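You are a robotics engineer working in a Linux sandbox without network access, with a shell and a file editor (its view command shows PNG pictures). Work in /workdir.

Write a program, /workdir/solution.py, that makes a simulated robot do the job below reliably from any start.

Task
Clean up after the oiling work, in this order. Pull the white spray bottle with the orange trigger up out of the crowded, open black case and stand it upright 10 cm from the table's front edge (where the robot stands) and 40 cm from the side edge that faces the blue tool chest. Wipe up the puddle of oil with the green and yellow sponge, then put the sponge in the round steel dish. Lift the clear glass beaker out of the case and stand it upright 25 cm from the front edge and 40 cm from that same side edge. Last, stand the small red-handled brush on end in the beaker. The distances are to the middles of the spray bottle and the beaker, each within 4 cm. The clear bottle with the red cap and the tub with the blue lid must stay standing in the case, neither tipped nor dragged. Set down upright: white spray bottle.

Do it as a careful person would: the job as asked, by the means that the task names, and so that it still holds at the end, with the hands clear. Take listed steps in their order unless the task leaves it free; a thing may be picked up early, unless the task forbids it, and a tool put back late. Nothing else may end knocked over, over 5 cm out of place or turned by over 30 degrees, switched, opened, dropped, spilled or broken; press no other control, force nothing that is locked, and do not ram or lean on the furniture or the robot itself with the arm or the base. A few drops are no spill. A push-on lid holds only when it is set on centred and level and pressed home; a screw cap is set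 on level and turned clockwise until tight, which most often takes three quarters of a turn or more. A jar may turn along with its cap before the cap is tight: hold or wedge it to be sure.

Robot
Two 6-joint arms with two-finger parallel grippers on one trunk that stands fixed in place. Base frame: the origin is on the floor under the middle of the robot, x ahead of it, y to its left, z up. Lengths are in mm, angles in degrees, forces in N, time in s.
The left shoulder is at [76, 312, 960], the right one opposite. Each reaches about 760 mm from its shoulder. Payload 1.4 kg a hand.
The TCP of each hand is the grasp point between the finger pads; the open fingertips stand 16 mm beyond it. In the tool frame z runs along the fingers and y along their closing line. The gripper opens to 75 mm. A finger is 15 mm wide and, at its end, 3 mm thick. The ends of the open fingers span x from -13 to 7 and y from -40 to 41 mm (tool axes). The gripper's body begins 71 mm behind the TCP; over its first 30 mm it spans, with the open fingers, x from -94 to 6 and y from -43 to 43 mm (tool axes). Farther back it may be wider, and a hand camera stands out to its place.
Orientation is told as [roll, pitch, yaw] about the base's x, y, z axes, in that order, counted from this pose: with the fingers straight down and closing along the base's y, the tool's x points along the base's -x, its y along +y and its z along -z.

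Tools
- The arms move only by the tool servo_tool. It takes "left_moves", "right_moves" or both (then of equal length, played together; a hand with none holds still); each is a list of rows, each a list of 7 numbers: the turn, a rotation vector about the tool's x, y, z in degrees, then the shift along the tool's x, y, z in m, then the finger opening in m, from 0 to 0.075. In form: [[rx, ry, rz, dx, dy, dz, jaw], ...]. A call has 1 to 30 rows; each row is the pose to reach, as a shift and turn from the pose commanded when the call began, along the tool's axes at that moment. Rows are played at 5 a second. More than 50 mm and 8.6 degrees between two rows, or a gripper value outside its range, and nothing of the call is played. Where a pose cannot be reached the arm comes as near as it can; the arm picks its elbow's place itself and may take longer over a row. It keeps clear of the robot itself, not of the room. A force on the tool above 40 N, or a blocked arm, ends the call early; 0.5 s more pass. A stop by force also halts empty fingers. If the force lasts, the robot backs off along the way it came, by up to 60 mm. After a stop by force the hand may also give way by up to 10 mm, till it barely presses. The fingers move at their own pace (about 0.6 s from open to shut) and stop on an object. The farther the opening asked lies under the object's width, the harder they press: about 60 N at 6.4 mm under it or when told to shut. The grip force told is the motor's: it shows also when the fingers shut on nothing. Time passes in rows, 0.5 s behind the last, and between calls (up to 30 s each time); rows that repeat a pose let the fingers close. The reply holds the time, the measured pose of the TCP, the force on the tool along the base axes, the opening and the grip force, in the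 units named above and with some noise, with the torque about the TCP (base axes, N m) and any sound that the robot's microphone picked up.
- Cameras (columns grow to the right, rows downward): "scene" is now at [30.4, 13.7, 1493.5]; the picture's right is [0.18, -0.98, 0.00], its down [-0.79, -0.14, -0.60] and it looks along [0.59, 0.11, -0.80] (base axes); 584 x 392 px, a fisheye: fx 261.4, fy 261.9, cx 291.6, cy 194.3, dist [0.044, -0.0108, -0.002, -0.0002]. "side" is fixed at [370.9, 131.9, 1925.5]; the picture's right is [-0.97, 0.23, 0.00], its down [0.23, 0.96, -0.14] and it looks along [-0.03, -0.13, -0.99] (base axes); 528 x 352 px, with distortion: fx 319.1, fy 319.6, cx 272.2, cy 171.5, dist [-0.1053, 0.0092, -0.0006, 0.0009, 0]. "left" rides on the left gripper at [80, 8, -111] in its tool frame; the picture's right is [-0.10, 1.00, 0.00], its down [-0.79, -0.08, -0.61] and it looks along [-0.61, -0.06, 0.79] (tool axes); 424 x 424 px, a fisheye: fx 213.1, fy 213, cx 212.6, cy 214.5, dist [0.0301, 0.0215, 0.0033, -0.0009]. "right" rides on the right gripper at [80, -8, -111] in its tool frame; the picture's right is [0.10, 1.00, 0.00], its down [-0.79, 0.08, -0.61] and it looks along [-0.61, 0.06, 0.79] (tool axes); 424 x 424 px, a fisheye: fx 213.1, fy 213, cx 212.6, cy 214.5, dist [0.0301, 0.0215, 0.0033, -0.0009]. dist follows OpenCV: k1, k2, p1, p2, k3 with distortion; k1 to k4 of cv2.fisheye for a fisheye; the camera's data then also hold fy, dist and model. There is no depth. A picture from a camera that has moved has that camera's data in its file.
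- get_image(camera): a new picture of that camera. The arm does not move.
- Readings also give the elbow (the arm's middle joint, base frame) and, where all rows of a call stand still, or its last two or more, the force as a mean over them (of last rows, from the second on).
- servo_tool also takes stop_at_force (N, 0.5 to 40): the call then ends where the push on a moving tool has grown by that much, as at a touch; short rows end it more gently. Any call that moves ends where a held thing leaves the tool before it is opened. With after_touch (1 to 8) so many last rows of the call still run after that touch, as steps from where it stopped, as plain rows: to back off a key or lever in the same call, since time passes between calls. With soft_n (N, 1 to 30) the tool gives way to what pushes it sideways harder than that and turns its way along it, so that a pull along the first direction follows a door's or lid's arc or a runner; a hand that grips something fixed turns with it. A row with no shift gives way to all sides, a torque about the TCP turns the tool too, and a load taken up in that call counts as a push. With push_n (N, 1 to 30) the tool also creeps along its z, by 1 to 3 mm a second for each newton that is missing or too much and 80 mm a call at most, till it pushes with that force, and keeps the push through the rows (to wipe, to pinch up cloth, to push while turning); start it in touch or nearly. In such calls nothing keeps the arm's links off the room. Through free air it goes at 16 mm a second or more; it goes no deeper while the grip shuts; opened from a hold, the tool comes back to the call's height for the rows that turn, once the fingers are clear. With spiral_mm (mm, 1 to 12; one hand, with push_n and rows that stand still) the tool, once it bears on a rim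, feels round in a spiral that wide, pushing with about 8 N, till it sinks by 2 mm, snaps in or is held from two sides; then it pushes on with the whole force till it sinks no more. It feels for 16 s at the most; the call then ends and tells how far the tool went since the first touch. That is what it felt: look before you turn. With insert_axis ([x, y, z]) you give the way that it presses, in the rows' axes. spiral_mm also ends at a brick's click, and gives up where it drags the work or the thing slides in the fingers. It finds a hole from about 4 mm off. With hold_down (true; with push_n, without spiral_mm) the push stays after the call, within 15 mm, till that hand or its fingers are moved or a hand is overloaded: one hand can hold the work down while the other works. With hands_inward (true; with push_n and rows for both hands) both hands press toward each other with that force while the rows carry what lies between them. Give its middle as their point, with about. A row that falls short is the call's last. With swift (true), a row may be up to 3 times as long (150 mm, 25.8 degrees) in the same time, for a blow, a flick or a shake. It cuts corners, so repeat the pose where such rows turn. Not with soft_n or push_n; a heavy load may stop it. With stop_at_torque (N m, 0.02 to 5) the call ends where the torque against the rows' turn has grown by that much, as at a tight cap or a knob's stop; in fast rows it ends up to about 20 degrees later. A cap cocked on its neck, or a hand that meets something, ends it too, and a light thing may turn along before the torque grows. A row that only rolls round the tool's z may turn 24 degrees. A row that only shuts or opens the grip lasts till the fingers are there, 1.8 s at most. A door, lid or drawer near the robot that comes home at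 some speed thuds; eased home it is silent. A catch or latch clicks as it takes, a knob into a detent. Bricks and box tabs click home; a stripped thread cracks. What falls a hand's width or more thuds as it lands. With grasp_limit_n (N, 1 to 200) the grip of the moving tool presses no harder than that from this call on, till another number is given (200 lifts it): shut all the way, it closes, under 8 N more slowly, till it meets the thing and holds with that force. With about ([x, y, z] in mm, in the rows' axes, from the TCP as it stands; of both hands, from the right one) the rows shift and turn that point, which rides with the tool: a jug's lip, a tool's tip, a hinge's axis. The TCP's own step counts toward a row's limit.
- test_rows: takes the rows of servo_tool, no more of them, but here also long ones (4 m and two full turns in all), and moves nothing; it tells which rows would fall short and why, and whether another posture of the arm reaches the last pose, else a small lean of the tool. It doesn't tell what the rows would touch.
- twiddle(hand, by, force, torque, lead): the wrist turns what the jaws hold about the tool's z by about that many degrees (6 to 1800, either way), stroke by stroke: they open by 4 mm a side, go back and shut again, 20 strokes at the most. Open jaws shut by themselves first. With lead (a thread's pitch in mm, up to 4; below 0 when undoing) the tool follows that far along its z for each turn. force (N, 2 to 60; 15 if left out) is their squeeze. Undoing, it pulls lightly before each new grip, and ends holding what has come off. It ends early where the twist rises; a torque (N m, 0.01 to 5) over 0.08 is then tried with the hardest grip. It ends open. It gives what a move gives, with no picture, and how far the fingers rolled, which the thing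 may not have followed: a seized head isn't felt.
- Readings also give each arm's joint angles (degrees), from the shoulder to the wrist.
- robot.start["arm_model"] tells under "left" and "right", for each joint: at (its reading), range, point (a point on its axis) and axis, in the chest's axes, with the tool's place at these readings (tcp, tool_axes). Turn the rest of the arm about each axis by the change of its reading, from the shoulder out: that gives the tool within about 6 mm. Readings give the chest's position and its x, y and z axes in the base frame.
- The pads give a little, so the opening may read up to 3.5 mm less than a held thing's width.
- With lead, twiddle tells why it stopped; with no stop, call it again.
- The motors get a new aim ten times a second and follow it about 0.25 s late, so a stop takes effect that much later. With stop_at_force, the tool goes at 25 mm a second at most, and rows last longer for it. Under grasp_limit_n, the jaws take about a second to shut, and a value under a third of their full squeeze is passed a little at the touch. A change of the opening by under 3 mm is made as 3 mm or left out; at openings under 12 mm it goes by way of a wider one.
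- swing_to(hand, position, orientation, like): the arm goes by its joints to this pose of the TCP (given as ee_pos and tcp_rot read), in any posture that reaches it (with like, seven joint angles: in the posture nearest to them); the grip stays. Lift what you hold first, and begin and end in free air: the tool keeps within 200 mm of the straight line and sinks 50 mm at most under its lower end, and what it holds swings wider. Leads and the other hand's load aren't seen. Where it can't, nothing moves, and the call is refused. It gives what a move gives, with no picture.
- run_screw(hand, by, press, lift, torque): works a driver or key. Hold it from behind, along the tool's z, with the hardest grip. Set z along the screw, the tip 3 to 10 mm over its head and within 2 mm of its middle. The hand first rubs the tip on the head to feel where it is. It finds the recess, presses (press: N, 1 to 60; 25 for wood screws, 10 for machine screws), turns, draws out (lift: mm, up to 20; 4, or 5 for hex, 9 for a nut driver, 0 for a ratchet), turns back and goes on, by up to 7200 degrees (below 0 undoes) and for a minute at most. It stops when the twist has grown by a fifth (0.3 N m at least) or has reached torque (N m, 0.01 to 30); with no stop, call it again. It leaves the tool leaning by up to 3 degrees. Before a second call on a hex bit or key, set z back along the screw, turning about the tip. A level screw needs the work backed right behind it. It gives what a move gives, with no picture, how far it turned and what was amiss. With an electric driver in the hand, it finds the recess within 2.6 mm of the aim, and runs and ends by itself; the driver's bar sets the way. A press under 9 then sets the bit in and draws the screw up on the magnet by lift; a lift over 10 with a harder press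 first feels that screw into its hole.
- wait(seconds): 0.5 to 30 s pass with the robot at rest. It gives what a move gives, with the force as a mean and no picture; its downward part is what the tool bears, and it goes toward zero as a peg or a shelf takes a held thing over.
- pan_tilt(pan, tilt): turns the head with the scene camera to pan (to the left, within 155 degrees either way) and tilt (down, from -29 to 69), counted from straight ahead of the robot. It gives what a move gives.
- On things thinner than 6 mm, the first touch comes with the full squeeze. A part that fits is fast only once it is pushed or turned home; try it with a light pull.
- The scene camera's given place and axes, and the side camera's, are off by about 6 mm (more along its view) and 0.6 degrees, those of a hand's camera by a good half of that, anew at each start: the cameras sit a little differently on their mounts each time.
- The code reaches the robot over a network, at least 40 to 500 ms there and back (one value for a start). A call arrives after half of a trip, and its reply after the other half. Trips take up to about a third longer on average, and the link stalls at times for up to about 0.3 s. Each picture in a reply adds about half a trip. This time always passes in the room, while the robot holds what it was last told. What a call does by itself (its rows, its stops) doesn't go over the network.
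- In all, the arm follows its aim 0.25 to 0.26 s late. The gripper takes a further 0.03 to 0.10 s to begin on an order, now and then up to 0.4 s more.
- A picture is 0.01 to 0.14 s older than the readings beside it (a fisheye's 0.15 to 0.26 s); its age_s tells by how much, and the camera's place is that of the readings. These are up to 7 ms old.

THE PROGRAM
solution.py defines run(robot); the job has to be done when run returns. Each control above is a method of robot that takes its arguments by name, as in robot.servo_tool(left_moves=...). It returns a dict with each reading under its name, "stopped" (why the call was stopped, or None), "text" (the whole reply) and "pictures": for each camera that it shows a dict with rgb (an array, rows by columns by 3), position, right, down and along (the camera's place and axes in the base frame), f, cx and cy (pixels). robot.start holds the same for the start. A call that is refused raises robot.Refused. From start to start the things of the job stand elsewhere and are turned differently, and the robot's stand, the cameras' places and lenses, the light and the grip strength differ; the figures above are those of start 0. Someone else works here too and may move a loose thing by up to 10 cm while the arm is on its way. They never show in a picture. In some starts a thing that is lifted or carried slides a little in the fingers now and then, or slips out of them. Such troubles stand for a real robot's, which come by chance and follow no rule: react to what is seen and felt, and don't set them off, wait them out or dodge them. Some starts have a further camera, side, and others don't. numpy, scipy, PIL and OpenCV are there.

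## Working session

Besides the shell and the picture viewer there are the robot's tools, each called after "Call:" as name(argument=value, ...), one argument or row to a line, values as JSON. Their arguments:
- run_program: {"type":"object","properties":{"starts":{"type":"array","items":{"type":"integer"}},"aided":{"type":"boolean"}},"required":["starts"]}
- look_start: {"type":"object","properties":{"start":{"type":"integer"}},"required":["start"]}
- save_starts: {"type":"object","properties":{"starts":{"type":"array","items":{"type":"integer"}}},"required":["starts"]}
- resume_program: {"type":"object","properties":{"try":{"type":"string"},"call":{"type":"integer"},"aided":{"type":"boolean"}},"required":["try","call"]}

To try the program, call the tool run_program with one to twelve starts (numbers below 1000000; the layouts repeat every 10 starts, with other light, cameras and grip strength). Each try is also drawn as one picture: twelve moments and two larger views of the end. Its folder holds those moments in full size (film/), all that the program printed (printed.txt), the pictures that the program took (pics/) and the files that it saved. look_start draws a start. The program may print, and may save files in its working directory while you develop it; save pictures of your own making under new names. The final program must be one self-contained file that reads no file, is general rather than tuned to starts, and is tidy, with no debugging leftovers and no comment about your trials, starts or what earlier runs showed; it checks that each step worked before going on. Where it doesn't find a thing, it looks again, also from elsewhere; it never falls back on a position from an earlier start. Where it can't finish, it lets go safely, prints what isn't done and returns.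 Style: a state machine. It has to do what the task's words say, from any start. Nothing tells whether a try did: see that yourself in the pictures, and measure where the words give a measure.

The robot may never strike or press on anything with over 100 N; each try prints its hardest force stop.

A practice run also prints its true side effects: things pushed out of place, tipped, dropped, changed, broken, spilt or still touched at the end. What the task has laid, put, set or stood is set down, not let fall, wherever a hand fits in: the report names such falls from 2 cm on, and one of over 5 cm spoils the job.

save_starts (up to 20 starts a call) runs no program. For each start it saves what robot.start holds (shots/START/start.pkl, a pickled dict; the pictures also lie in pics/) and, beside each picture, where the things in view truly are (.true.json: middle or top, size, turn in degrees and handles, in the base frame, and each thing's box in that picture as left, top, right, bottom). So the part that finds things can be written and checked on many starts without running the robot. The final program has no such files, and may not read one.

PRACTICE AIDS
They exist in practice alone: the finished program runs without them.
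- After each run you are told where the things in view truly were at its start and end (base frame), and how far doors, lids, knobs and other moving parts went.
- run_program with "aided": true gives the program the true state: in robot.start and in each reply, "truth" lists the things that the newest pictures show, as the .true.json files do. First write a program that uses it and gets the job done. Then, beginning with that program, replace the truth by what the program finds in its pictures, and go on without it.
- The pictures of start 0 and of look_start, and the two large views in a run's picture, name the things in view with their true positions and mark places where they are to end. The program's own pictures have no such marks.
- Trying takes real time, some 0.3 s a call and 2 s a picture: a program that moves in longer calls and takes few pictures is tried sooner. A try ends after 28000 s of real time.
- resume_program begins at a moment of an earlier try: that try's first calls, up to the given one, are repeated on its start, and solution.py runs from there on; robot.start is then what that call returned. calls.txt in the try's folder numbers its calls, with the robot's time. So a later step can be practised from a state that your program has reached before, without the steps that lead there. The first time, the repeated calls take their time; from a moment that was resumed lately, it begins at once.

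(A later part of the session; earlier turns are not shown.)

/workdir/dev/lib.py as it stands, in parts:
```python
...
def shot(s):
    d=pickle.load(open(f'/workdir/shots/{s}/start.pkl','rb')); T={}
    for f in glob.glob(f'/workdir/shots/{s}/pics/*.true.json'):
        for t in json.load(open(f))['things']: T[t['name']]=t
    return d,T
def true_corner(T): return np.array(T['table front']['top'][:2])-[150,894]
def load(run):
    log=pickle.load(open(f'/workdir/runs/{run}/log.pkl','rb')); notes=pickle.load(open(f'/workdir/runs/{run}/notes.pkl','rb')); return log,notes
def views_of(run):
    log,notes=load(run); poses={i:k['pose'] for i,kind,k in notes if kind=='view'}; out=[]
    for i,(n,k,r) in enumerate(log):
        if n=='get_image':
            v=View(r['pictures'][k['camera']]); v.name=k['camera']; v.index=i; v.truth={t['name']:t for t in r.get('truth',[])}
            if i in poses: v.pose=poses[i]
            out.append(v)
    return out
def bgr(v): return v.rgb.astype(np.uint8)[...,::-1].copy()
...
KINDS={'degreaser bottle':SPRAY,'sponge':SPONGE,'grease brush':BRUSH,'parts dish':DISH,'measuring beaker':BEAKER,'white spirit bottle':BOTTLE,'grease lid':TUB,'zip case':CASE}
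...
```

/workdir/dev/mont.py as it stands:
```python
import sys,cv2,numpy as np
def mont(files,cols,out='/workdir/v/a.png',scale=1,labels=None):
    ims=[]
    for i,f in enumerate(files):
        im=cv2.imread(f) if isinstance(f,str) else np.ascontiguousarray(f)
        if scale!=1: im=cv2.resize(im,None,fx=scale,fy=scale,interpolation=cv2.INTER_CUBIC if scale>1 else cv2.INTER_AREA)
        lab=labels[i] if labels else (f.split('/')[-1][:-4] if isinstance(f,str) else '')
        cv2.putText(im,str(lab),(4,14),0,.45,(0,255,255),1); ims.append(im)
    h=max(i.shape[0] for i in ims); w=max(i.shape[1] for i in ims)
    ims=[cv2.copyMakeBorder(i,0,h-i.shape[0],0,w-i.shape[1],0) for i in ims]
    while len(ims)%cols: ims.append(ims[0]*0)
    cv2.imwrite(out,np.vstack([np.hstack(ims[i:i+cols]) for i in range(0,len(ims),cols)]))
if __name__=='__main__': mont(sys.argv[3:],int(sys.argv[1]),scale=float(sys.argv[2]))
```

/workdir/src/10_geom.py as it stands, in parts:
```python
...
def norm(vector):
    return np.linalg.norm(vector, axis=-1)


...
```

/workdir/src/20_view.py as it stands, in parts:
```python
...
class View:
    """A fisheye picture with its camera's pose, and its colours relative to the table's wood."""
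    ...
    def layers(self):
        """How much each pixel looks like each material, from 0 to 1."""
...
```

Call:
run_program(
  starts=[7,40,41,42,43,44,45,46,48,49],
  aided=true,
)

```text
start 7: the program ran to its end; ended at 500 s after 291 calls; force stops 0; side effects: none; picture: runs/013_start7/film.png
truly, at the start (base frame, mm): degreaser bottle middle [450.0, 243.0, 855.0], turned -90.0 degrees; table front top [500.0, 534.0, 740.0], turned -90.0 degrees; white spirit bottle middle [527.0, 305.0, 864.0], turned -90.0 degrees; grease tub middle [453.0, 338.0, 766.0], turned -90.0 degrees; sponge middle [484.0, -319.0, 756.0]; parts dish middle [654.0, -268.0, 761.0], turned 106.0 degrees; measuring beaker middle [526.0, 192.0, 790.0], turned -90.0 degrees; grease brush middle [596.0, -112.0, 746.0], turned -157.0 degrees; degreaser bottle trigger middle [450.0, 274.0, 923.0], turned to -0.0 degrees (shut 0.0, open 20.0); lid middle [527.0, 305.0, 978.0], turned -90.0 degrees; zip slider middle [393.0, 365.0, 765.0], slid to 197.0 (shut 0.0, open 197.0); grease lid middle [453.0, 338.0, 788.0], turned -90.0 degrees; zip case middle [490.0, 260.0, 754.0], turned 0.0 degrees
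truly, at the end (base frame, mm): degreaser bottle middle [448.0, 42.0, 852.0], turned -75.0 degrees; table front top [500.0, 534.0, 740.0], turned -90.0 degrees; white spirit bottle middle [527.0, 305.0, 864.0], turned -90.0 degrees; grease tub middle [453.0, 338.0, 766.0], turned -90.0 degrees; sponge middle [657.0, -272.0, 770.0]; parts dish middle [654.0, -268.0, 761.0], turned 106.0 degrees; measuring beaker middle [603.0, 46.0, 787.0], turned -99.0 degrees; grease brush middle [605.0, 47.0, 827.0], turned 91.0 degrees; lid middle [527.0, 305.0, 978.0], turned -90.0 degrees
truly, parts that move: degreaser bottle trigger turns from 0 (shut) to 20 (open) degrees: -0 at the start, -0 to -0 on the way, -0 at the end; zip slider slides from 0 (shut) to 197 (open) mm: 197 at the start, 197 to 197 on the way, 197 at the end; case lid turns from 0 (shut) to 170 (open) degrees: 170 at the start, 170 to 170 on the way, 170 at the end; cut-off lever turns from 0 (shut) to 26 (open) degrees: -0 at the start, -0 to -0 on the way, -0 at the end

start 40: the program ran to its end; ended at 369 s after 225 calls; force stops 0; side effects: none; picture: runs/013_start40/film.png
truly, at the start (base frame, mm): degreaser bottle middle [400.0, 293.0, 855.0], turned -90.0 degrees; table front top [450.0, 584.0, 740.0], turned -90.0 degrees; white spirit bottle middle [476.0, 355.0, 864.0], turned -90.0 degrees; grease tub middle [403.0, 388.0, 766.0], turned -90.0 degrees; sponge middle [415.0, -268.0, 756.0]; parts dish middle [664.0, -245.0, 761.0], turned -85.0 degrees; measuring beaker middle [476.0, 242.0, 790.0], turned -90.0 degrees; grease brush middle [535.0, -56.0, 746.0], turned 101.0 degrees; degreaser bottle trigger middle [400.0, 324.0, 923.0], turned to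 -0.0 degrees (shut 0.0, open 20.0); lid middle [476.0, 355.0, 978.0], turned -90.0 degrees; zip case middle [440.0, 310.0, 754.0], turned 0.0 degrees; grease lid middle [403.0, 388.0, 788.0], turned -90.0 degrees; zip slider middle [343.0, 415.0, 765.0], slid to 197.0 (shut 0.0, open 197.0)
truly, at the end (base frame, mm): degreaser bottle middle [400.0, 97.0, 852.0], turned -75.0 degrees; table front top [450.0, 584.0, 740.0], turned -90.0 degrees; white spirit bottle middle [476.0, 355.0, 864.0], turned -90.0 degrees; grease tub middle [403.0, 388.0, 766.0], turned -90.0 degrees; sponge middle [667.0, -247.0, 770.0]; parts dish middle [664.0, -245.0, 761.0], turned -85.0 degrees; measuring beaker middle [558.0, 90.0, 787.0], turned -129.0 degrees; grease brush middle [561.0, 113.0, 826.0], turned -92.0 degrees; lid middle [476.0, 355.0, 978.0], turned -90.0 degrees; grease lid middle [403.0, 388.0, 788.0], turned -90.0 degrees
truly, parts that move: degreaser bottle trigger turns from 0 (shut) to 20 (open) degrees: -0 at the start, -0 to -0 on the way, -0 at the end; zip slider slides from 0 (shut) to 197 (open) mm: 197 at the start, 197 to 197 on the way, 197 at the end; case lid turns from 0 (shut) to 170 (open) degrees: 170 at the start, 170 to 170 on the way, 170 at the end; cut-off lever turns from 0 (shut) to 26 (open) degrees: -0 at the start, -0 to -0 on the way, -0 at the end

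start 41: the program ran to its end; ended at 391 s after 214 calls; force stops 0; side effects: none; picture: runs/013_start41/film.png
truly, at the start (base frame, mm): degreaser bottle middle [350.0, 243.0, 855.0], turned -90.0 degrees; table front top [400.0, 534.0, 740.0], turned -90.0 degrees; white spirit bottle middle [426.0, 305.0, 864.0], turned -90.0 degrees; grease tub middle [353.0, 338.0, 766.0], turned -90.0 degrees; sponge middle [406.0, -257.0, 756.0]; parts dish middle [640.0, -282.0, 761.0], turned -103.0 degrees; measuring beaker middle [426.0, 192.0, 790.0], turned -90.0 degrees; grease brush middle [506.0, -118.0, 746.0], turned 7.0 degrees; degreaser bottle trigger middle [350.0, 274.0, 923.0], turned to -0.0 degrees (shut 0.0, open 20.0); lid middle [426.0, 305.0, 978.0], turned -90.0 degrees; zip case middle [390.0, 260.0, 754.0], turned 0.0 degrees; grease lid middle [353.0, 338.0, 788.0], turned -90.0 degrees; zip slider middle [293.0, 365.0, 765.0], slid to 197.0 (shut 0.0, open 197.0); case lid middle [572.0, 260.0, 774.0], turned to 170.0 degrees (shut 0.0, open 170.0)
truly, at the end (base frame, mm): degreaser bottle middle [346.0, 47.0, 852.0], turned -74.0 degrees; table front top [400.0, 534.0, 740.0], turned -90.0 degrees; white spirit bottle middle [426.0, 305.0, 864.0], turned -90.0 degrees; grease tub middle [353.0, 338.0, 766.0], turned -90.0 degrees; sponge middle [648.0, -283.0, 770.0]; parts dish middle [640.0, -282.0, 761.0], turned -103.0 degrees; measuring beaker middle [507.0, 37.0, 787.0], turned -125.0 degrees; grease brush middle [508.0, 18.0, 818.0], turned 98.0 degrees; lid middle [426.0, 305.0, 978.0], turned -90.0 degrees; grease lid middle [353.0, 338.0, 788.0], turned -90.0 degrees
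truly, parts that move: degreaser bottle trigger turns from 0 (shut) to 20 (open) degrees: -0 at the start, -0 to -0 on the way, -0 at the end; zip slider slides from 0 (shut) to 197 (open) mm: 197 at the start, 197 to 197 on the way, 197 at the end; case lid turns from 0 (shut) to 170 (open) degrees: 170 at the start, 170 to 170 on the way, 170 at the end; cut-off lever turns from 0 (shut) to 26 (open) degrees: -0 at the start, -0 to -0 on the way, -0 at the end; parts scale tare button slides from 0 (shut) to 2 (open) mm: -0 at the start, -0 to -0 on the way, -0 at the end

start 42: the program ran to its end; ended at 419 s after 240 calls; force stops 0; side effects: none; picture: runs/013_start42/film.png
truly, at the start (base frame, mm): degreaser bottle middle [350.0, 243.0, 855.0], turned -90.0 degrees; table front top [400.0, 534.0, 740.0], turned -90.0 degrees; white spirit bottle middle [427.0, 305.0, 864.0], turned -90.0 degrees; grease tub middle [353.0, 338.0, 766.0], turned -90.0 degrees; sponge middle [335.0, -306.0, 756.0]; parts dish middle [546.0, -290.0, 761.0], turned -79.0 degrees; measuring beaker middle [426.0, 192.0, 790.0], turned -90.0 degrees; grease brush middle [516.0, -104.0, 746.0], turned -26.0 degrees; degreaser bottle trigger middle [350.0, 274.0, 923.0], turned to -0.0 degrees (shut 0.0, open 20.0); lid middle [427.0, 305.0, 978.0], turned -90.0 degrees; zip case middle [390.0, 260.0, 754.0], turned 0.0 degrees; grease lid middle [353.0, 338.0, 788.0], turned -90.0 degrees; zip slider middle [293.0, 365.0, 765.0], slid to 197.0 (shut 0.0, open 197.0); case lid middle [572.0, 260.0, 774.0], turned to 170.0 degrees (shut 0.0, open 170.0)
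truly, at the end (base frame, mm): degreaser bottle middle [349.0, 55.0, 852.0], turned -89.0 degrees; table front top [400.0, 534.0, 740.0], turned -90.0 degrees; white spirit bottle middle [427.0, 305.0, 864.0], turned -90.0 degrees; grease tub middle [353.0, 338.0, 766.0], turned -90.0 degrees; sponge middle [544.0, -289.0, 770.0]; parts dish middle [546.0, -290.0, 761.0], turned -79.0 degrees; measuring beaker middle [503.0, 44.0, 787.0], turned -151.0 degrees; grease brush middle [501.0, 41.0, 827.0], turned 106.0 degrees; lid middle [427.0, 305.0, 978.0], turned -90.0 degrees; grease lid middle [353.0, 338.0, 788.0], turned -90.0 degrees
truly, parts that move: degreaser bottle trigger turns from 0 (shut) to 20 (open) degrees: -0 at the start, -0 to -0 on the way, -0 at the end; zip slider slides from 0 (shut) to 197 (open) mm: 197 at the start, 197 to 197 on the way, 197 at the end; case lid turns from 0 (shut) to 170 (open) degrees: 170 at the start, 170 to 170 on the way, 170 at the end; cut-off lever turns from 0 (shut) to 26 (open) degrees: -0 at the start, -0 to -0 on the way, -0 at the end
Trying to stand the brush in the beaker: the brush is not where it was.

start 43: the program ran to its end; ended at 442 s after 276 calls; force stops 0; side effects: none; picture: runs/013_start43/film.png
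truly, at the start (base frame, mm): degreaser bottle middle [350.0, 243.0, 855.0], turned -90.0 degrees; table front top [400.0, 534.0, 740.0], turned -90.0 degrees; white spirit bottle middle [427.0, 305.0, 864.0], turned -90.0 degrees; grease tub middle [353.0, 338.0, 766.0], turned -90.0 degrees; sponge middle [362.0, -302.0, 756.0]; parts dish middle [554.0, -263.0, 761.0], turned 174.0 degrees; measuring beaker middle [434.0, 215.0, 790.0], turned 176.0 degrees; grease brush middle [507.0, -74.0, 746.0], turned 158.0 degrees; degreaser bottle trigger middle [350.0, 274.0, 923.0], turned to -0.0 degrees (shut 0.0, open 20.0); lid middle [427.0, 305.0, 978.0], turned -90.0 degrees; grease lid middle [353.0, 338.0, 788.0], turned -90.0 degrees; zip case middle [390.0, 260.0, 754.0], turned 0.0 degrees; zip slider middle [293.0, 365.0, 765.0], slid to 197.0 (shut 0.0, open 197.0); case lid middle [572.0, 260.0, 774.0], turned to 170.0 degrees (shut 0.0, open 170.0)
truly, at the end (base frame, mm): degreaser bottle middle [349.0, 46.0, 852.0], turned -89.0 degrees; table front top [400.0, 534.0, 740.0], turned -90.0 degrees; white spirit bottle middle [427.0, 305.0, 864.0], turned -90.0 degrees; grease tub middle [353.0, 338.0, 766.0], turned -90.0 degrees; sponge middle [551.0, -266.0, 770.0]; parts dish middle [554.0, -263.0, 761.0], turned 174.0 degrees; measuring beaker middle [497.0, 31.0, 787.0], turned 111.0 degrees; grease brush middle [500.0, 31.0, 827.0], turned 90.0 degrees; lid middle [427.0, 305.0, 978.0], turned -90.0 degrees; grease lid middle [353.0, 338.0, 788.0], turned -90.0 degrees
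truly, parts that move: degreaser bottle trigger turns from 0 (shut) to 20 (open) degrees: -0 at the start, -0 to -0 on the way, -0 at the end; zip slider slides from 0 (shut) to 197 (open) mm: 197 at the start, 197 to 197 on the way, 197 at the end; case lid turns from 0 (shut) to 170 (open) degrees: 170 at the start, 170 to 170 on the way, 170 at the end; cut-off lever turns from 0 (shut) to 26 (open) degrees: -0 at the start, -0 to -0 on the way, -0 at the end

start 44: the program ran to its end; ended at 616 s after 329 calls; force stops 0; side effects: none; picture: runs/013_start44/film.png
truly, at the start (base frame, mm): degreaser bottle middle [400.0, 243.0, 855.0], turned -90.0 degrees; table front top [450.0, 534.0, 740.0], turned -90.0 degrees; white spirit bottle middle [476.0, 305.0, 864.0], turned -90.0 degrees; grease tub middle [403.0, 338.0, 766.0], turned -90.0 degrees; sponge middle [349.0, -253.0, 756.0]; parts dish middle [620.0, -199.0, 761.0], turned -162.0 degrees; measuring beaker middle [476.0, 192.0, 790.0], turned -90.0 degrees; grease brush middle [557.0, -68.0, 746.0], turned 4.0 degrees; degreaser bottle trigger middle [400.0, 274.0, 923.0], turned to -0.0 degrees (shut 0.0, open 20.0); lid middle [476.0, 305.0, 978.0], turned -90.0 degrees; zip slider middle [343.0, 365.0, 765.0], slid to 197.0 (shut 0.0, open 197.0); grease lid middle [403.0, 338.0, 788.0], turned -90.0 degrees; zip case middle [440.0, 260.0, 754.0], turned 0.0 degrees
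truly, at the end (base frame, mm): degreaser bottle middle [396.0, 49.0, 852.0], turned -75.0 degrees; table front top [450.0, 534.0, 740.0], turned -90.0 degrees; white spirit bottle middle [476.0, 305.0, 864.0], turned -90.0 degrees; grease tub middle [403.0, 338.0, 766.0], turned -90.0 degrees; sponge middle [625.0, -199.0, 770.0]; parts dish middle [620.0, -199.0, 761.0], turned -162.0 degrees; measuring beaker middle [560.0, 44.0, 787.0], turned -103.0 degrees; grease brush middle [562.0, 42.0, 827.0], turned 59.0 degrees; lid middle [476.0, 305.0, 978.0], turned -90.0 degrees; grease lid middle [403.0, 338.0, 788.0], turned -90.0 degrees
truly, parts that move: degreaser bottle trigger turns from 0 (shut) to 20 (open) degrees: -0 at the start, -0 to -0 on the way, -0 at the end; zip slider slides from 0 (shut) to 197 (open) mm: 197 at the start, 197 to 197 on the way, 197 at the end; case lid turns from 0 (shut) to 170 (open) degrees: 170 at the start, 170 to 170 on the way, 170 at the end; cut-off lever turns from 0 (shut) to 26 (open) degrees: -0 at the start, -0 to -0 on the way, -0 at the end
Trying to stand the brush in the beaker: a move of the right arm was stopped: stopped in row 5 (right hand): the held thing left the tool; the commanded pose is now the measured one.
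Trying to stand the brush in the beaker: a move of the right arm was stopped: stopped in row 2 (right hand): the held thing left the tool; the commanded pose is now the measured one.

start 45: the program ran to its end; ended at 426 s after 267 calls; force stops 0; side effects: none; picture: runs/013_start45/film.png
truly, at the start (base frame, mm): degreaser bottle middle [400.0, 243.0, 855.0], turned -90.0 degrees; table front top [450.0, 534.0, 740.0], turned -90.0 degrees; white spirit bottle middle [476.0, 305.0, 864.0], turned -90.0 degrees; grease tub middle [403.0, 338.0, 766.0], turned -90.0 degrees; sponge middle [470.0, -262.0, 756.0]; parts dish middle [612.0, -302.0, 761.0], turned 180.0 degrees; measuring beaker middle [476.0, 192.0, 790.0], turned -90.0 degrees; grease brush middle [542.0, -54.0, 746.0], turned 9.0 degrees; degreaser bottle trigger middle [400.0, 274.0, 923.0], turned to -0.0 degrees (shut 0.0, open 20.0); lid middle [476.0, 305.0, 978.0], turned -90.0 degrees; zip slider middle [343.0, 365.0, 765.0], slid to 197.0 (shut 0.0, open 197.0); grease lid middle [403.0, 338.0, 788.0], turned -90.0 degrees; zip case middle [440.0, 260.0, 754.0], turned 0.0 degrees
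truly, at the end (base frame, mm): degreaser bottle middle [392.0, 42.0, 852.0], turned -90.0 degrees; table front top [450.0, 534.0, 740.0], turned -90.0 degrees; white spirit bottle middle [476.0, 305.0, 864.0], turned -90.0 degrees; grease tub middle [403.0, 338.0, 766.0], turned -90.0 degrees; sponge middle [615.0, -307.0, 770.0]; parts dish middle [612.0, -302.0, 761.0], turned 180.0 degrees; measuring beaker middle [552.0, 27.0, 787.0], turned -101.0 degrees; grease brush middle [556.0, 27.0, 827.0], turned 61.0 degrees; lid middle [476.0, 305.0, 978.0], turned -90.0 degrees; grease lid middle [403.0, 338.0, 788.0], turned -90.0 degrees
truly, parts that move: degreaser bottle trigger turns from 0 (shut) to 20 (open) degrees: -0 at the start, -0 to -0 on the way, -0 at the end; zip slider slides from 0 (shut) to 197 (open) mm: 197 at the start, 197 to 197 on the way, 197 at the end; case lid turns from 0 (shut) to 170 (open) degrees: 170 at the start, 170 to 170 on the way, 170 at the end; cut-off lever turns from 0 (shut) to 26 (open) degrees: -0 at the start, -0 to -0 on the way, -0 at the end

start 46: the program ran to its end; ended at 1286 s after 842 calls; force stops 1, the hardest at 40 N; side effects: none; picture: runs/013_start46/film.png
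truly, at the start (base frame, mm): degreaser bottle middle [400.0, 193.0, 855.0], turned -90.0 degrees; table front top [450.0, 484.0, 740.0], turned -90.0 degrees; white spirit bottle middle [477.0, 255.0, 864.0], turned -90.0 degrees; grease tub middle [403.0, 288.0, 766.0], turned -90.0 degrees; sponge middle [440.0, -303.0, 756.0]; parts dish middle [735.0, -331.0, 761.0], turned -2.0 degrees; measuring beaker middle [487.0, 117.0, 790.0], turned 86.0 degrees; grease brush middle [545.0, -140.0, 746.0], turned -16.0 degrees; degreaser bottle trigger middle [400.0, 224.0, 923.0], turned to -0.0 degrees (shut 0.0, open 20.0); lid middle [477.0, 255.0, 978.0], turned -90.0 degrees; grease lid middle [403.0, 288.0, 788.0], turned -90.0 degrees; zip slider middle [343.0, 315.0, 765.0], slid to 197.0 (shut 0.0, open 197.0); zip case middle [440.0, 210.0, 754.0], turned 0.0 degrees; case lid middle [622.0, 210.0, 774.0], turned to 170.0 degrees (shut 0.0, open 170.0)
truly, at the end (base frame, mm): degreaser bottle middle [400.0, -2.0, 852.0], turned -75.0 degrees; table front top [450.0, 484.0, 740.0], turned -90.0 degrees; white spirit bottle middle [477.0, 255.0, 864.0], turned -90.0 degrees; grease tub middle [403.0, 288.0, 766.0], turned -90.0 degrees; sponge middle [450.0, -275.0, 756.0]; parts dish middle [735.0, -331.0, 761.0], turned -2.0 degrees; measuring beaker middle [487.0, 117.0, 790.0], turned 86.0 degrees; grease brush middle [545.0, -140.0, 746.0], turned -16.0 degrees; lid middle [477.0, 255.0, 978.0], turned -90.0 degrees
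truly, parts that move: degreaser bottle trigger turns from 0 (shut) to 20 (open) degrees: -0 at the start, -0 to -0 on the way, -0 at the end; zip slider slides from 0 (shut) to 197 (open) mm: 197 at the start, 197 to 197 on the way, 197 at the end; case lid turns from 0 (shut) to 170 (open) degrees: 170 at the start, 170 to 170 on the way, 170 at the end; cut-off lever turns from 0 (shut) to 26 (open) degrees: -0 at the start, -0 to -0 on the way, -0 at the end; parts scale tare button slides from 0 (shut) to 2 (open) mm: -0 at the start, -0 to -0 on the way, -0 at the end
Trying to put the sponge in the dish: no grip brings the sponge to its place.
Trying to put the sponge in the dish: no grip brings the sponge to its place.
Trying to put the sponge in the dish: no grip brings the sponge to its place.
Trying to put the sponge in the dish: no grip brings the sponge to its place.
Trying to put the sponge in the dish: no grip brings the sponge to its place.
Trying to put the sponge in the dish: a move of the right arm was stopped: stopped in row 1 (right hand): the force on the tool passed its limit at 40 N (the readings are from after the stop); the commanded pose is now the measured one.
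Not done: put the sponge in the dish.
Not done: stand the beaker at its place.
Not done: stand the brush in the beaker.
Not done: check that all of it still holds.

start 48: the program ran to its end; ended at 23 s after 22 calls; force stops 0; side effects: sponge was laid on the spill, not wiped over it; picture: runs/013_start48/film.png
truly, at the start (base frame, mm): degreaser bottle middle [400.0, 243.0, 855.0], turned -90.0 degrees; table front top [450.0, 534.0, 740.0], turned -90.0 degrees; white spirit bottle middle [477.0, 305.0, 864.0], turned -90.0 degrees; grease tub middle [403.0, 338.0, 766.0], turned -90.0 degrees; sponge middle [339.0, -263.0, 756.0]; parts dish middle [702.0, -284.0, 761.0], turned -176.0 degrees; measuring beaker middle [476.0, 192.0, 790.0], turned -90.0 degrees; grease brush middle [549.0, -159.0, 746.0], turned -96.0 degrees; degreaser bottle trigger middle [400.0, 274.0, 923.0], turned to -0.0 degrees (shut 0.0, open 20.0); lid middle [477.0, 305.0, 978.0], turned -90.0 degrees; zip slider middle [343.0, 365.0, 765.0], slid to 197.0 (shut 0.0, open 197.0); grease lid middle [403.0, 338.0, 788.0], turned -90.0 degrees; zip case middle [440.0, 260.0, 754.0], turned 0.0 degrees
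truly, at the end (base frame, mm): degreaser bottle middle [400.0, 243.0, 855.0], turned -90.0 degrees; table front top [450.0, 534.0, 740.0], turned -90.0 degrees; white spirit bottle middle [477.0, 305.0, 864.0], turned -90.0 degrees; grease tub middle [403.0, 338.0, 766.0], turned -90.0 degrees; sponge middle [339.0, -263.0, 756.0]; parts dish middle [702.0, -284.0, 761.0], turned -176.0 degrees; measuring beaker middle [476.0, 192.0, 790.0], turned -90.0 degrees; grease brush middle [549.0, -159.0, 746.0], turned -96.0 degrees; degreaser bottle trigger middle [400.0, 274.0, 923.0], turned to -0.0 degrees (shut 0.0, open 20.0); lid middle [477.0, 305.0, 978.0], turned -90.0 degrees; zip slider middle [343.0, 365.0, 765.0], slid to 197.0 (shut 0.0, open 197.0); grease lid middle [403.0, 338.0, 788.0], turned -90.0 degrees
truly, parts that move: degreaser bottle trigger turns from 0 (shut) to 20 (open) degrees: -0 at the start, -0 to -0 on the way, -0 at the end; zip slider slides from 0 (shut) to 197 (open) mm: 197 at the start, 197 to 197 on the way, 197 at the end
Trying to find the table and the things on it: an edge of the table is hidden.
Trying to find the table and the things on it: an edge of the table is hidden.
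Trying to find the table and the things on it: an edge of the table is hidden.
Trying to find the table and the things on it: an edge of the table is hidden.
Trying to find the table and the things on it: an edge of the table is hidden.
Trying to find the table and the things on it: an edge of the table is hidden.
Not done: find the table and the things on it.
Not done: find the things in the case.
Not done: stand the spray bottle at its place.
Not done: wipe up the oil.
Not done: put the sponge in the dish.
Not done: stand the beaker at its place.
Not done: stand the brush in the beaker.
Not done: check that all of it still holds.

start 49: the program ran to its end; ended at 506 s after 264 calls; force stops 0; side effects: none; picture: runs/013_start49/film.png
truly, at the start (base frame, mm): degreaser bottle middle [350.0, 293.0, 855.0], turned -90.0 degrees; table front top [400.0, 584.0, 740.0], turned -90.0 degrees; white spirit bottle middle [426.0, 355.0, 864.0], turned -90.0 degrees; grease tub middle [353.0, 388.0, 766.0], turned -90.0 degrees; sponge middle [413.0, -269.0, 756.0]; parts dish middle [553.0, -175.0, 761.0], turned 91.0 degrees; measuring beaker middle [426.0, 242.0, 790.0], turned -90.0 degrees; grease brush middle [494.0, -35.0, 746.0], turned 160.0 degrees; degreaser bottle trigger middle [350.0, 324.0, 923.0], turned to -0.0 degrees (shut 0.0, open 20.0); lid middle [426.0, 355.0, 978.0], turned -90.0 degrees; zip slider middle [293.0, 415.0, 765.0], slid to 197.0 (shut 0.0, open 197.0); grease lid middle [353.0, 388.0, 788.0], turned -90.0 degrees; zip case middle [390.0, 310.0, 754.0], turned 0.0 degrees; cut-off lever middle [720.0, -81.0, 750.0], turned to -0.0 degrees (shut 0.0, open 26.0); cut-off brake middle [668.0, -8.0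, 756.0], turned -90.0 degrees
truly, at the end (base frame, mm): degreaser bottle middle [344.0, 100.0, 852.0], turned -74.0 degrees; table front top [400.0, 584.0, 740.0], turned -90.0 degrees; white spirit bottle middle [426.0, 355.0, 864.0], turned -90.0 degrees; grease tub middle [353.0, 388.0, 766.0], turned -90.0 degrees; sponge middle [555.0, -177.0, 770.0]; parts dish middle [553.0, -175.0, 761.0], turned 91.0 degrees; measuring beaker middle [503.0, 58.0, 787.0], turned -121.0 degrees; grease brush middle [385.0, -49.0, 746.0], turned -178.0 degrees; lid middle [426.0, 355.0, 978.0], turned -90.0 degrees; grease lid middle [353.0, 388.0, 788.0], turned -90.0 degrees
truly, parts that move: degreaser bottle trigger turns from 0 (shut) to 20 (open) degrees: -0 at the start, -0 to -0 on the way, -0 at the end; zip slider slides from 0 (shut) to 197 (open) mm: 197 at the start, 197 to 197 on the way, 197 at the end; cut-off lever turns from 0 (shut) to 26 (open) degrees: -0 at the start, -0 to -0 on the way, -0 at the end; case lid turns from 0 (shut) to 170 (open) degrees: 170 at the start, 170 to 170 on the way, 170 at the end
Trying to stand the brush in the beaker: the beaker is not where it was.
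Trying to stand the brush in the beaker: the beaker is not where it was.
Trying to stand the brush in the beaker: the beaker is not where it was.
Trying to stand the brush in the beaker: the beaker is not where it was.
Trying to stand the brush in the beaker: the beaker is not where it was.
Trying to stand the brush in the beaker: the beaker is not where it was.
Not done: stand the brush in the beaker.
Not done: check that all of it still holds.
```

```bash
cd /workdir; export OMP_NUM_THREADS=1 OPENBLAS_NUM_THREADS=1; cd dev; python3 - <<'E'
from lib import *
for s in list(range(10))+[16,26,36,18,28,38,13,23,33]:
    d,T=shot(s); print(s,*[f"{n.split()[-1]} {T[n]['centre'][:2]} {T[n].get('yaw')}" for n in ('sponge','parts dish','measuring beaker','grease brush') if n in T], true_corner(T))
E
cd ..; grep -v -E ' way | look ' runs/013_start46/debug.txt | sed -n 1,75p | cut -c1-170
```

```text
0 sponge [415.0, -268.0] None dish [664.0, -245.0] -85.0 beaker [476.0, 242.0] -90.0 brush [535.0, -56.0] 101.0 [ 300. -310.]
1 sponge [406.0, -257.0] None dish [640.0, -282.0] -103.0 beaker [426.0, 192.0] -90.0 brush [506.0, -118.0] 7.0 [ 250. -360.]
2 sponge [335.0, -306.0] None dish [546.0, -290.0] -79.0 beaker [426.0, 192.0] -90.0 brush [516.0, -104.0] -26.0 [ 250. -360.]
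3 sponge [362.0, -302.0] None dish [554.0, -263.0] 174.0 beaker [434.0, 215.0] 176.0 brush [507.0, -74.0] 158.0 [ 250. -360.]
4 sponge [349.0, -253.0] None dish [620.0, -199.0] -162.0 beaker [476.0, 192.0] -90.0 brush [557.0, -68.0] 4.0 [ 300. -360.]
5 sponge [470.0, -262.0] None dish [612.0, -302.0] 180.0 beaker [476.0, 192.0] -90.0 brush [542.0, -54.0] 9.0 [ 300. -360.]
6 sponge [440.0, -303.0] None dish [735.0, -331.0] -2.0 beaker [487.0, 117.0] 86.0 brush [545.0, -140.0] -16.0 [ 300. -410.]
7 sponge [484.0, -319.0] None dish [654.0, -268.0] 106.0 beaker [526.0, 192.0] -90.0 brush [596.0, -112.0] -157.0 [ 350. -360.]
8 sponge [339.0, -263.0] None dish [702.0, -284.0] -176.0 beaker [476.0, 192.0] -90.0 brush [549.0, -159.0] -96.0 [ 300. -360.]
9 sponge [413.0, -269.0] None dish [553.0, -175.0] 91.0 beaker [426.0, 242.0] -90.0 brush [494.0, -35.0] 160.0 [ 250. -310.]
16 sponge [440.0, -303.0] None dish [735.0, -331.0] -2.0 beaker [487.0, 117.0] 86.0 brush [545.0, -140.0] -16.0 [ 300. -410.]
26 sponge [440.0, -303.0] None dish [735.0, -331.0] -2.0 beaker [487.0, 117.0] 86.0 brush [545.0, -140.0] -16.0 [ 300. -410.]
36 sponge [440.0, -303.0] None dish [735.0, -331.0] -2.0 beaker [487.0, 117.0] 86.0 brush [545.0, -140.0] -16.0 [ 300. -410.]
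18 sponge [339.0, -263.0] None dish [702.0, -284.0] -176.0 beaker [476.0, 192.0] -90.0 brush [549.0, -159.0] -96.0 [ 300. -360.]
28 sponge [339.0, -263.0] None dish [702.0, -284.0] -176.0 beaker [476.0, 192.0] -90.0 brush [549.0, -159.0] -96.0 [ 300. -360.]
38 sponge [339.0, -263.0] None dish [702.0, -284.0] -176.0 beaker [476.0, 192.0] -90.0 brush [549.0, -159.0] -96.0 [ 300. -360.]
13 sponge [362.0, -302.0] None dish [554.0, -263.0] 174.0 beaker [434.0, 215.0] 176.0 brush [507.0, -74.0] 158.0 [ 250. -360.]
23 sponge [362.0, -302.0] None dish [554.0, -263.0] 174.0 beaker [434.0, 215.0] 176.0 brush [507.0, -74.0] 158.0 [ 250. -360.]
33 sponge [362.0, -302.0] None dish [554.0, -263.0] 174.0 beaker [434.0, 215.0] 176.0 brush [507.0, -74.0] 158.0 [ 250. -360.]
0 STATE SURVEY 0
7 sight case 0.82 [471.4 205.6] 1.0 err [17.3 -3.5  0.4]
7 sight clear bottle 0.99 [484.7 247.4] 0.0 err [-6.1 -6.9  0. ]
7 sight spray bottle 0.9 [409.9 178.6] 89.0 err [-4.3 -6.7 -1.4]
7 sight tub 0.96 [416.3 283.9] 0.0 err [-0.3 -3.   0. ]
7 sight sponge 0.82 [ 455.8 -304.4] 134.0 err [-1.5 -0.5  0. ]
7 sight brush 0.86 [ 559.6 -143.1] -17.0 err [-1.7 -2.9 -1.3]
7 sight dish 0.67 [ 755.  -333.4] 0.0 err [ 2.5 -3.3  0. ]
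7 STATE SCAN_CASE 12
10 sight clear bottle 0.56 [461.4 234.5] 0.0 err [-29.4 -19.8   0. ]
10 sight spray bottle 0.94 [410.2 178.6] 89.0 err [-4.  -6.7 -1.2]
10 sight tub 0.97 [415.4 283.8] 0.0 err [-1.2 -3.   0. ]
10 sight beaker 0.43 [499.8 116.5] 0.0 err [-1.7  2.2 -0. ]
12 sight clear bottle 0.66 [487.6 250.9] 0.0 err [-3.2 -3.4  0. ]
12 sight spray bottle 0.87 [410.6 183. ] 92.0 err [-3.7 -2.3  1.9]
12 sight tub 0.92 [414.7 284.1] 0.0 err [-1.8 -2.7  0. ]
12 sight beaker 0.45 [500.5 115. ] 0.0 err [-1.   0.7 -0. ]
12 STATE SPRAY 29
15 sight spray bottle 0.9 [409.5 181.5] 89.0 err [-4.7 -3.8 -1.4]
15 grip spray bottle 0.3 0.46 [  0.9  -0.   -0.3   3.8  -0.   -1.    0.   -0.   -0.3   0.   -0.9 206.6]
17 sight spray bottle 0.91 [411.6 183.4] 90.0 err [-2.6 -1.9 -0.4]
20 sight spray bottle 0.9 [411.7 183.6] 89.0 err [-2.5 -1.7 -1.1]
27 settled [-0.1 -0.2  0.1  0.  -0.2 -0.4] [ 2.7 -0.7 -0.6]
28 shut [-0.1 -0.2 -0.   0.2 -0.4 -0.4] [-1.3  0.2  0.6] 24.0 53.4
31 goal spray bottle 0.14
45 down 10.1 [-0.4 -0.4  0.   0.3 -0.7  0.4] [-2.5  2.8 -3.7]
51 sight spray bottle 0.93 [416.5 -11.8] 105.0 err [-0.6 -2.3 -0.6]
51 STATE WIPE 86
56 sight sponge 0.98 [ 455.9 -305.4] 133.0 err [-1.5 -1.5  0. ]
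56 grip sponge 0.0 1.9 [ 1. -0. -0.  4. -0. -1.  0. -0. -0.  0. -1. 26.]
59 sight sponge 1.0 [ 456.2 -304.8] 132.0 err [-1.2 -0.9  0. ]
62 sight sponge 1.0 [ 456.5 -303.4] 133.0 err [-0.8  0.5  0. ]
62 straddle [0. 0.]
65   at [-0.1 -0.1 -0.1  1.3  0.1  0.7]
67   at [ 0.1  0.4  0.1 -1.4  0.7 -0.9]
71   at [-0.   0.2  0.1  0.  -0.2 -1.3]
74   at [-0.2  0.2  0.   0.2 -0.   0.3]
79 settled [ 0.   0.3  0.  -1.7 -0.8 -1.5] [-0.9  0.9 -0.8]
80 shut [ 0.1  0.3  0.  -1.5 -0.7 -1.3] [-1.4  0.8  0.6] 45.4 7.6
83 wipe 0.06
96 down 7.9 [ 0.2  0.2  0.1 -0.2  0.  -4.1] [-4.1 -1.8  9.6]
119 oil 0 1.0
119 STATE SPONGE 188
119 goal sponge inf
119 rest 1.67 [ 474.3 -220.7  740. ] 180.0
131 down 9.7 [-0.  -0.1 -0.1  0.5  0.1 -2.5] [-0.3 -0.3  5.8]
137 grip sponge 0.0 1.9 [ 1. -0. -0.  4. -0. -1.  0. -0. -0.  0. -1. 26.]
139 sight sponge 0.99 [ 476.  -223.2] -180.0 err [-1.8 -1.4 -0. ]
142 sight sponge 0.99 [ 476.1 -223.5] -179.0 err [-1.7 -1.7 -0. ]
142 straddle [0. 0.]
145   at [ 0.2 -0.2  0.1  1.3 -0.8  0.7]
148   at [ 0.1  0.1  0.2 -0.8 -0.2 -1.1]
150   at [ 0.1  0.2  0.5 -1.2  0.4 -1.2]
153   at [-0.2 -0.   0.  -0.2 -0.  -1.1]
155 settled [-0.1  0.3 -0.2 -0.4  0.4 -0.5] [-3.4 -0.6  0.9]
156 shut [-0.1  0.2 -0.2  1.   0.   0.6] [-2.3 -0.3  2.2] 43.8 7.4
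159 goal sponge inf
159 rest 1.63 [ 477.1 -249.2  740. ] 180.0
171 down 9.9 [ 0.   0.  -0.1  0.3 -0.2 -2.8] [-1.7 -0.7  6.8]
177 grip sponge 0.0 1.9 [ 1. -0. -0.  4. -0. -1.  0. -0. -0.  0. -1. 26.]
179 sight sponge 0.99 [ 476.7 -249.3] 180.0 err [-1.3 -1.5  0. ]
182 sight sponge 0.99 [ 476.3 -248.7] 180.0 err [-1.7 -0.9  0. ]
182 straddle [0. 0.]
186   at [ 0.   0.2  0.1 -0.8 -0.1 -0.3]
188   at [ 0.  -0.5  0.1  0.7  0.   1.7]
193   at [ 0.1 -0.  -0.1  1.5  0.2  0.2]
196   at [ 0.2  0.3  0.2  0.1  0.5 -0.2]
200 settled [-0.2  0.2  0.1 -1.  -0.7 -0.6] [-4.3  0.7 -0.2]
201 shut [-0.4  0.2  0.1 -0.4 -1.7  0.2] [-1.9  0.4  0.4] 45.4 7.3
204 goal sponge inf
204 rest 1.59 [ 473.7 -245.7  740. ] 180.0
215 down 7.1 [ 0.1 -0.2 -0.1  0.7  0.4 -1.9] [0.9 0.8 5.7]
221 TROUBLE no grip brings the sponge to its place
221 STATE RECOVER 348
221 STATE SPONGE 348
```

```bash
cd /workdir; ls runs/013_start48/pics | head -20; grep -v -E ' way | look ' runs/013_start49/debug.txt | sed -n '/STATE BEAKER/,$p' | cut -c1-170 | head -60
```

```text
000_left.json
000_left.png
000_right.json
000_right.png
000_scene.json
000_scene.png
000_side.json
000_side.png
008_scene.json
008_scene.png
009_scene.json
009_scene.png
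011_scene.json
011_scene.png
012_scene.json
012_scene.png
014_scene.json
014_scene.png
015_scene.json
015_scene.png
133 STATE BEAKER 236
137 sight beaker 0.62 [439.9 238.5] 0.0 err [ 0.8 -3.1  0. ]
137 grip beaker 0.05 0.19 [ -0.5   0.9   0.1 -31.4   0.9   0.5  -0.2 -13.6  -0.2   0.   -1.   85.3]
139 sight beaker 0.63 [439.5 239. ] 0.0 err [ 0.3 -2.7  0. ]
143 sight beaker 0.63 [439.9 239.7] 0.0 err [ 0.8 -2.   0. ]
149 settled [ 0.  -0.  -0.1  0.3  0.2 -0.6] [-0.1 -2.   1.5]
150 shut [-0.1 -0.4  0.2  0.9  0.4 -1.7] [-0.1  0.1  2.1] 6.3 36.8
153 goal beaker 0.13
163 down 7.7 [-0.2 -0.4  0.1  0.9 -0.3 -0.3] [ 3.  -1.6  4.4]
170 sight beaker 0.41 [515.1  77.5] 0.0 err [-0.2 -4.5  0. ]
170 STATE BRUSH 302
175 sight brush 1.0 [511.1 -38.8] 160.0 err [ 5.4 -1.1  0.6]
175 grip brush 2.05 3.95 [  0.9  -0.   -0.5 -50.5  -0.   -1.    0.    0.   -0.5   0.   -0.9  16. ]
178 sight brush 0.69 [435.9 -49.2] 161.0 err [ 8.3  3.1 -2.3]
178 grip brush 0.45 2.0 [  1.   -0.   -0.2 -50.1  -0.   -1.    0.    0.   -0.2   0.   -1.   17.3]
182 sight brush 0.94 [432.9 -52.6] 163.0 err [ 5.2 -0.4 -0.3]
186 sight brush 0.93 [432.1 -52.8] 163.0 err [ 4.4 -0.6 -0.4]
190 settled [ 0.2 -0.2  0.1 -0.1  0.4  0.2] [-3.  -1.6  1.8]
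191 shut [ 0.1 -0.1 -0.1 -0.2  0.6  0.2] [-3.8 -1.8  1.9] 22.2 40.3
194 goal brush 1.64
203 sight beaker 0.37 [516.4  54.4] 0.0 err [ 0.1 -2.5  0. ]
203 TROUBLE the beaker is not where it was
203 STATE RECOVER 374
203 STATE BRUSH 374
203 goal brush 0.82
211 sight beaker 0.38 [517.5  55.2] 0.0 err [ 1.3 -1.7  0. ]
211 TROUBLE the beaker is not where it was
211 STATE RECOVER 390
211 STATE BRUSH 390
211 goal brush 0.82
218 sight beaker 0.38 [518.2  55.6] 0.0 err [ 2.  -1.4  0. ]
218 TROUBLE the beaker is not where it was
218 STATE RECOVER 405
218 STATE BRUSH 405
218 goal brush 0.82
226 sight beaker 0.35 [515.4  55.3] 0.0 err [-0.9 -1.7  0. ]
226 TROUBLE the beaker is not where it was
226 STATE RECOVER 423
226 STATE BRUSH 423
226 goal brush 0.83
235 sight beaker 0.38 [517.1  56. ] 0.0 err [ 0.8 -0.9  0. ]
235 TROUBLE the beaker is not where it was
235 STATE RECOVER 442
235 STATE BRUSH 442
235 goal brush 0.82
244 sight beaker 0.35 [516.1  54.1] 0.0 err [-0.2 -2.9  0. ]
244 TROUBLE the beaker is not where it was
244 STATE GIVE_UP 462
244 rest 1.65 [400.6 -50.4 740. ] 180.0
258 down 9.5 [-0.2  0.3  0.  -0.5 -0.1  0.1] [ 0.  -0.1  5.9]
```

```bash
cd /workdir/dev; export OMP_NUM_THREADS=1 OPENBLAS_NUM_THREADS=1; cat > moves.py <<'E'
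from lib import *
# prints when things change place while no hand is shut on them
def tl(run,verbose=False):
    log,notes=load(run); last={}; out=[]; rd=log[0][2]; tl=0
    for i,(n,k,r) in enumerate(log):
        if 'left_ee_pos' in r: rd=r
        for t in r.get('truth') or []:
            nm=t['name']
            if nm not in KINDS: continue
            c=np.array(t['centre']); 
            dist={a:norm(np.array(rd[a+'_ee_pos'])-c) for a in ('left','right')}
            held=any(dist[a]<135 and rd[a+'_finger_force']>3 for a in dist)
            if nm in last:
                j,c0,h0,d0,t0=last[nm]
                if not held and norm(c-c0)>(8 if not h0 else 15) or (not held and abs((t.get('tilt') or 0)-t0)>15):
                    out.append(f"{j}->{i} {nm} {c0} -> {c} tilt {t0}->{t.get('tilt')} {'was held' if h0 else ''} hands {[round(v) for v in d0.values()]} -> {[round(v) for v in dist.values()]}")
            last[nm]=(i,c,held,dist,t.get('tilt') or 0)
        if r.get('stopped'): out.append(f"{i} STOP {r['stopped'][:70]}")
    return out
if __name__=='__main__':
    for p in sorted(glob.glob('/workdir/runs/'+sys.argv[1])):
        run=os.path.basename(p); print(run)
        for l in tl(run)[:12]: print('   ',l)
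E
python3 moves.py '013_*'; grep -v -E ' way | look |   at' ../runs/013_start46/debug.txt | tail -22 | cut -c1-170; python3 mont.py 2 1 ../runs/013_start48/pics/008_scene.png ../runs/013_start48/pics/011_scene.png
```

```text
013_start40
013_start41
    203->204 grease brush [504.  38. 827.] -> [508.  18. 818.] tilt 91->119 was held hands [664, 58] -> [685, 65]
013_start42
    175->176 grease brush [ 516. -104.  746.] -> [ 524. -161.  746.] tilt 0->0  hands [817, 94] -> [867, 116]
013_start43
013_start44
    167->168 measuring beaker [553.  39. 800.] -> [560.  44. 787.] tilt 4->0 was held hands [56, 760] -> [72, 773]
    198 STOP stopped in row 5 (right hand): the held thing left the tool; the comma
    227->228 grease brush [ 437. -160.  794.] -> [ 426. -151.  746.] tilt 2->0 was held hands [820, 76] -> [827, 89]
    228 STOP stopped in row 2 (right hand): the held thing left the tool; the comma
013_start45
013_start46
    837 STOP stopped in row 1 (right hand): the force on the tool passed its limit 
013_start48
013_start49
    65->66 sponge [ 413. -269.  756.] -> [ 406. -266.  765.] tilt 0->None  hands [922, 26] -> [915, 10]
    66->67 sponge [ 406. -266.  765.] -> [ 413. -268.  756.] tilt 0->None  hands [915, 10] -> [922, 21]
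    175->176 grease brush [494. -35. 746.] -> [436. -46. 746.] tilt 0->0  hands [757, 180] -> [744, 126]
    176->177 grease brush [436. -46. 746.] -> [416. -50. 746.] tilt 0->0  hands [744, 126] -> [740, 145]
    195->196 measuring beaker [502.  83. 787.] -> [503.  56. 790.] tilt 0->5  hands [651, 242] -> [671, 180]
013_start7
762 settled [-0.2  0.   0.  -0.4  0.8 -0.2] [-4.1  0.7  1.6]
763 shut [-0.1  0.2  0.3  0.7 -0.  -1. ] [0.1 0.1 0.7] 47.7 7.6
766 goal sponge inf
766 rest 1.47 [ 439.5 -278.7  740. ] 180.0
780 down 8.5 [-0.   0.1  0.  -0.2 -0.1 -4.7] [0.1 0.2 7.6]
786 TROUBLE no grip brings the sponge to its place
786 STATE RECOVER 1200
786 STATE SPONGE 1200
791 sight dish 0.65 [ 753.9 -333.4] 0.0 err [ 1.4 -3.3  0. ]
792 sponge in dish 0.0
795 sight sponge 0.95 [ 434.9 -279.9] -0.0 err [-1.2 -2.8 -0. ]
795 grip sponge 0.11 2.01 [ 1.  -0.  -0.3  3.9 -0.  -1.   0.  -0.  -0.3  0.  -1.  25. ]
798 sight sponge 0.97 [ 434.7 -279.1] 179.0 err [-1.5 -2.   0. ]
801 sight sponge 0.95 [ 434.3 -278.7] 179.0 err [-1.8 -1.7  0. ]
801 straddle [0. 0.]
820 settled [ 0.  -0.2  0.2  0.1 -0.5 -0.8] [0.2 0.4 2.1]
821 shut [-0.  -0.1  0.2 -0.6 -0.6 -1.9] [1.2 0.5 1.5] 43.2 7.6
824 goal sponge inf
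824 rest 1.6 [ 462.3 -275.2  740. ] 140.0
836 down 10.4 [-0.  -0.3  0.3  1.2  0.1 -4.5] [-3.9  0.4  8.6]
837 TROUBLE a move of the right arm was stopped: stopped in row 1 (right hand): the force on the tool passed its limit at 40 N (the readings are from after the stop); the
837 STATE GIVE_UP 1276
```

View /workdir/v/a.png

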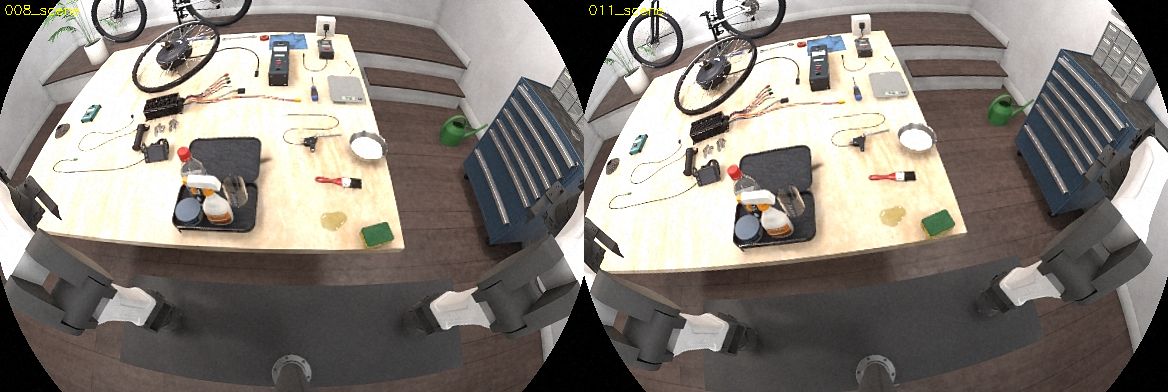

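```bash
cd /workdir/dev; export OMP_NUM_THREADS=1 OPENBLAS_NUM_THREADS=1; cat > t_k.py <<'E'
from lib import *
V=views_of('013_start48'); v=V[0]
g=lambda a:np.dstack([np.clip(a,0,255).astype(np.uint8)]*3)
c=v.colour; red=c[...,0]-c[...,1]; blue=c[...,2]-c[...,1]
cr=lambda im:im[20:280,20:440]
ims=[bgr(v),g(v.layers['wood']*255),g(v.layers['oil']*255),g(128-(red+.45*blue)*1200),g(128-blue*500),((v.rgb>250)*255).astype(np.uint8)[...,::-1],g(v.layers['white']*255),g(v.layers['steel']*255),g(v.layers['green']*255)]
mont([cr(i) for i in ims],3,scale=1.2,labels='rgb wood oil tinge blue clip white steel green'.split())
print(np.percentile(v.rgb[150:230,270:320].reshape(-1,3),[5,50,95],axis=0))
for s in range(40):
    d,T=shot(s); o=[]
    for cam in ('scene','left','right'):
        w=View(d['pictures'][cam]); m=w.layers['wood']>.5; o.append('%s %s %.2f'%(cam[0],np.median(w.rgb[m],0).astype(int) if m.any() else None,(w.rgb[m].max(1)>250).mean() if m.any() else 0))
    if any(float(x.split()[-1])>.02 for x in o): print(s,*o)
E
python3 t_k.py
```

```text
[[250. 230. 191.]
 [255. 253. 219.]
 [255. 255. 239.]]
1 s [205 200 193] 0.06 l [221 210 194] 0.03 r [208 193 177] 0.00
3 s [199 181 160] 0.00 l [201 180 160] 0.00 r [225 203 178] 0.07
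5 s [199 179 164] 0.03 l [249 245 215] 0.49 r [202 179 156] 0.00
6 s [228 209 182] 0.14 l [206 187 161] 0.00 r [214 218 194] 0.09
7 s [219 202 186] 0.06 l [221 210 198] 0.00 r [211 194 178] 0.04
8 s [207 185 161] 0.00 l [253 228 187] 0.57 r [192 171 144] 0.00
9 s [210 197 184] 0.03 l [191 182 164] 0.00 r [191 174 152] 0.00
10 s [201 185 162] 0.00 l [240 215 182] 0.15 r [203 188 161] 0.00
11 s [231 226 218] 0.39 l [198 180 165] 0.03 r [195 177 159] 0.00
17 s [196 187 176] 0.00 l [222 205 181] 0.09 r [225 201 175] 0.12
18 s [194 188 177] 0.00 l [230 209 184] 0.14 r [186 173 155] 0.00
19 s [215 187 161] 0.16 l [199 182 155] 0.00 r [205 185 155] 0.01
20 s [155 152 146] 0.00 l [231 208 182] 0.17 r [190 175 153] 0.00
21 s [194 175 158] 0.00 l [210 189 169] 0.06 r [176 156 134] 0.00
24 s [182 175 164] 0.00 l [234 220 194] 0.08 r [216 199 176] 0.00
25 s [203 195 177] 0.00 l [233 220 197] 0.08 r [241 222 194] 0.27
27 s [204 188 174] 0.01 l [212 191 171] 0.00 r [226 203 179] 0.11
28 s [205 186 166] 0.00 l [223 187 154] 0.09 r [215 193 164] 0.04
31 s [194 181 166] 0.01 l [239 208 175] 0.26 r [206 187 163] 0.00
33 s [208 196 186] 0.00 l [199 182 169] 0.00 r [216 210 198] 0.07
35 s [202 187 175] 0.00 l [228 213 189] 0.10 r [198 178 157] 0.00
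36 s [212 202 186] 0.02 l [203 182 166] 0.00 r [230 206 182] 0.09
37 s [228 204 176] 0.15 l [252 232 197] 0.60 r [231 203 168] 0.11
39 s [192 185 174] 0.06 l [221 209 192] 0.20 r [205 185 162] 0.11
```

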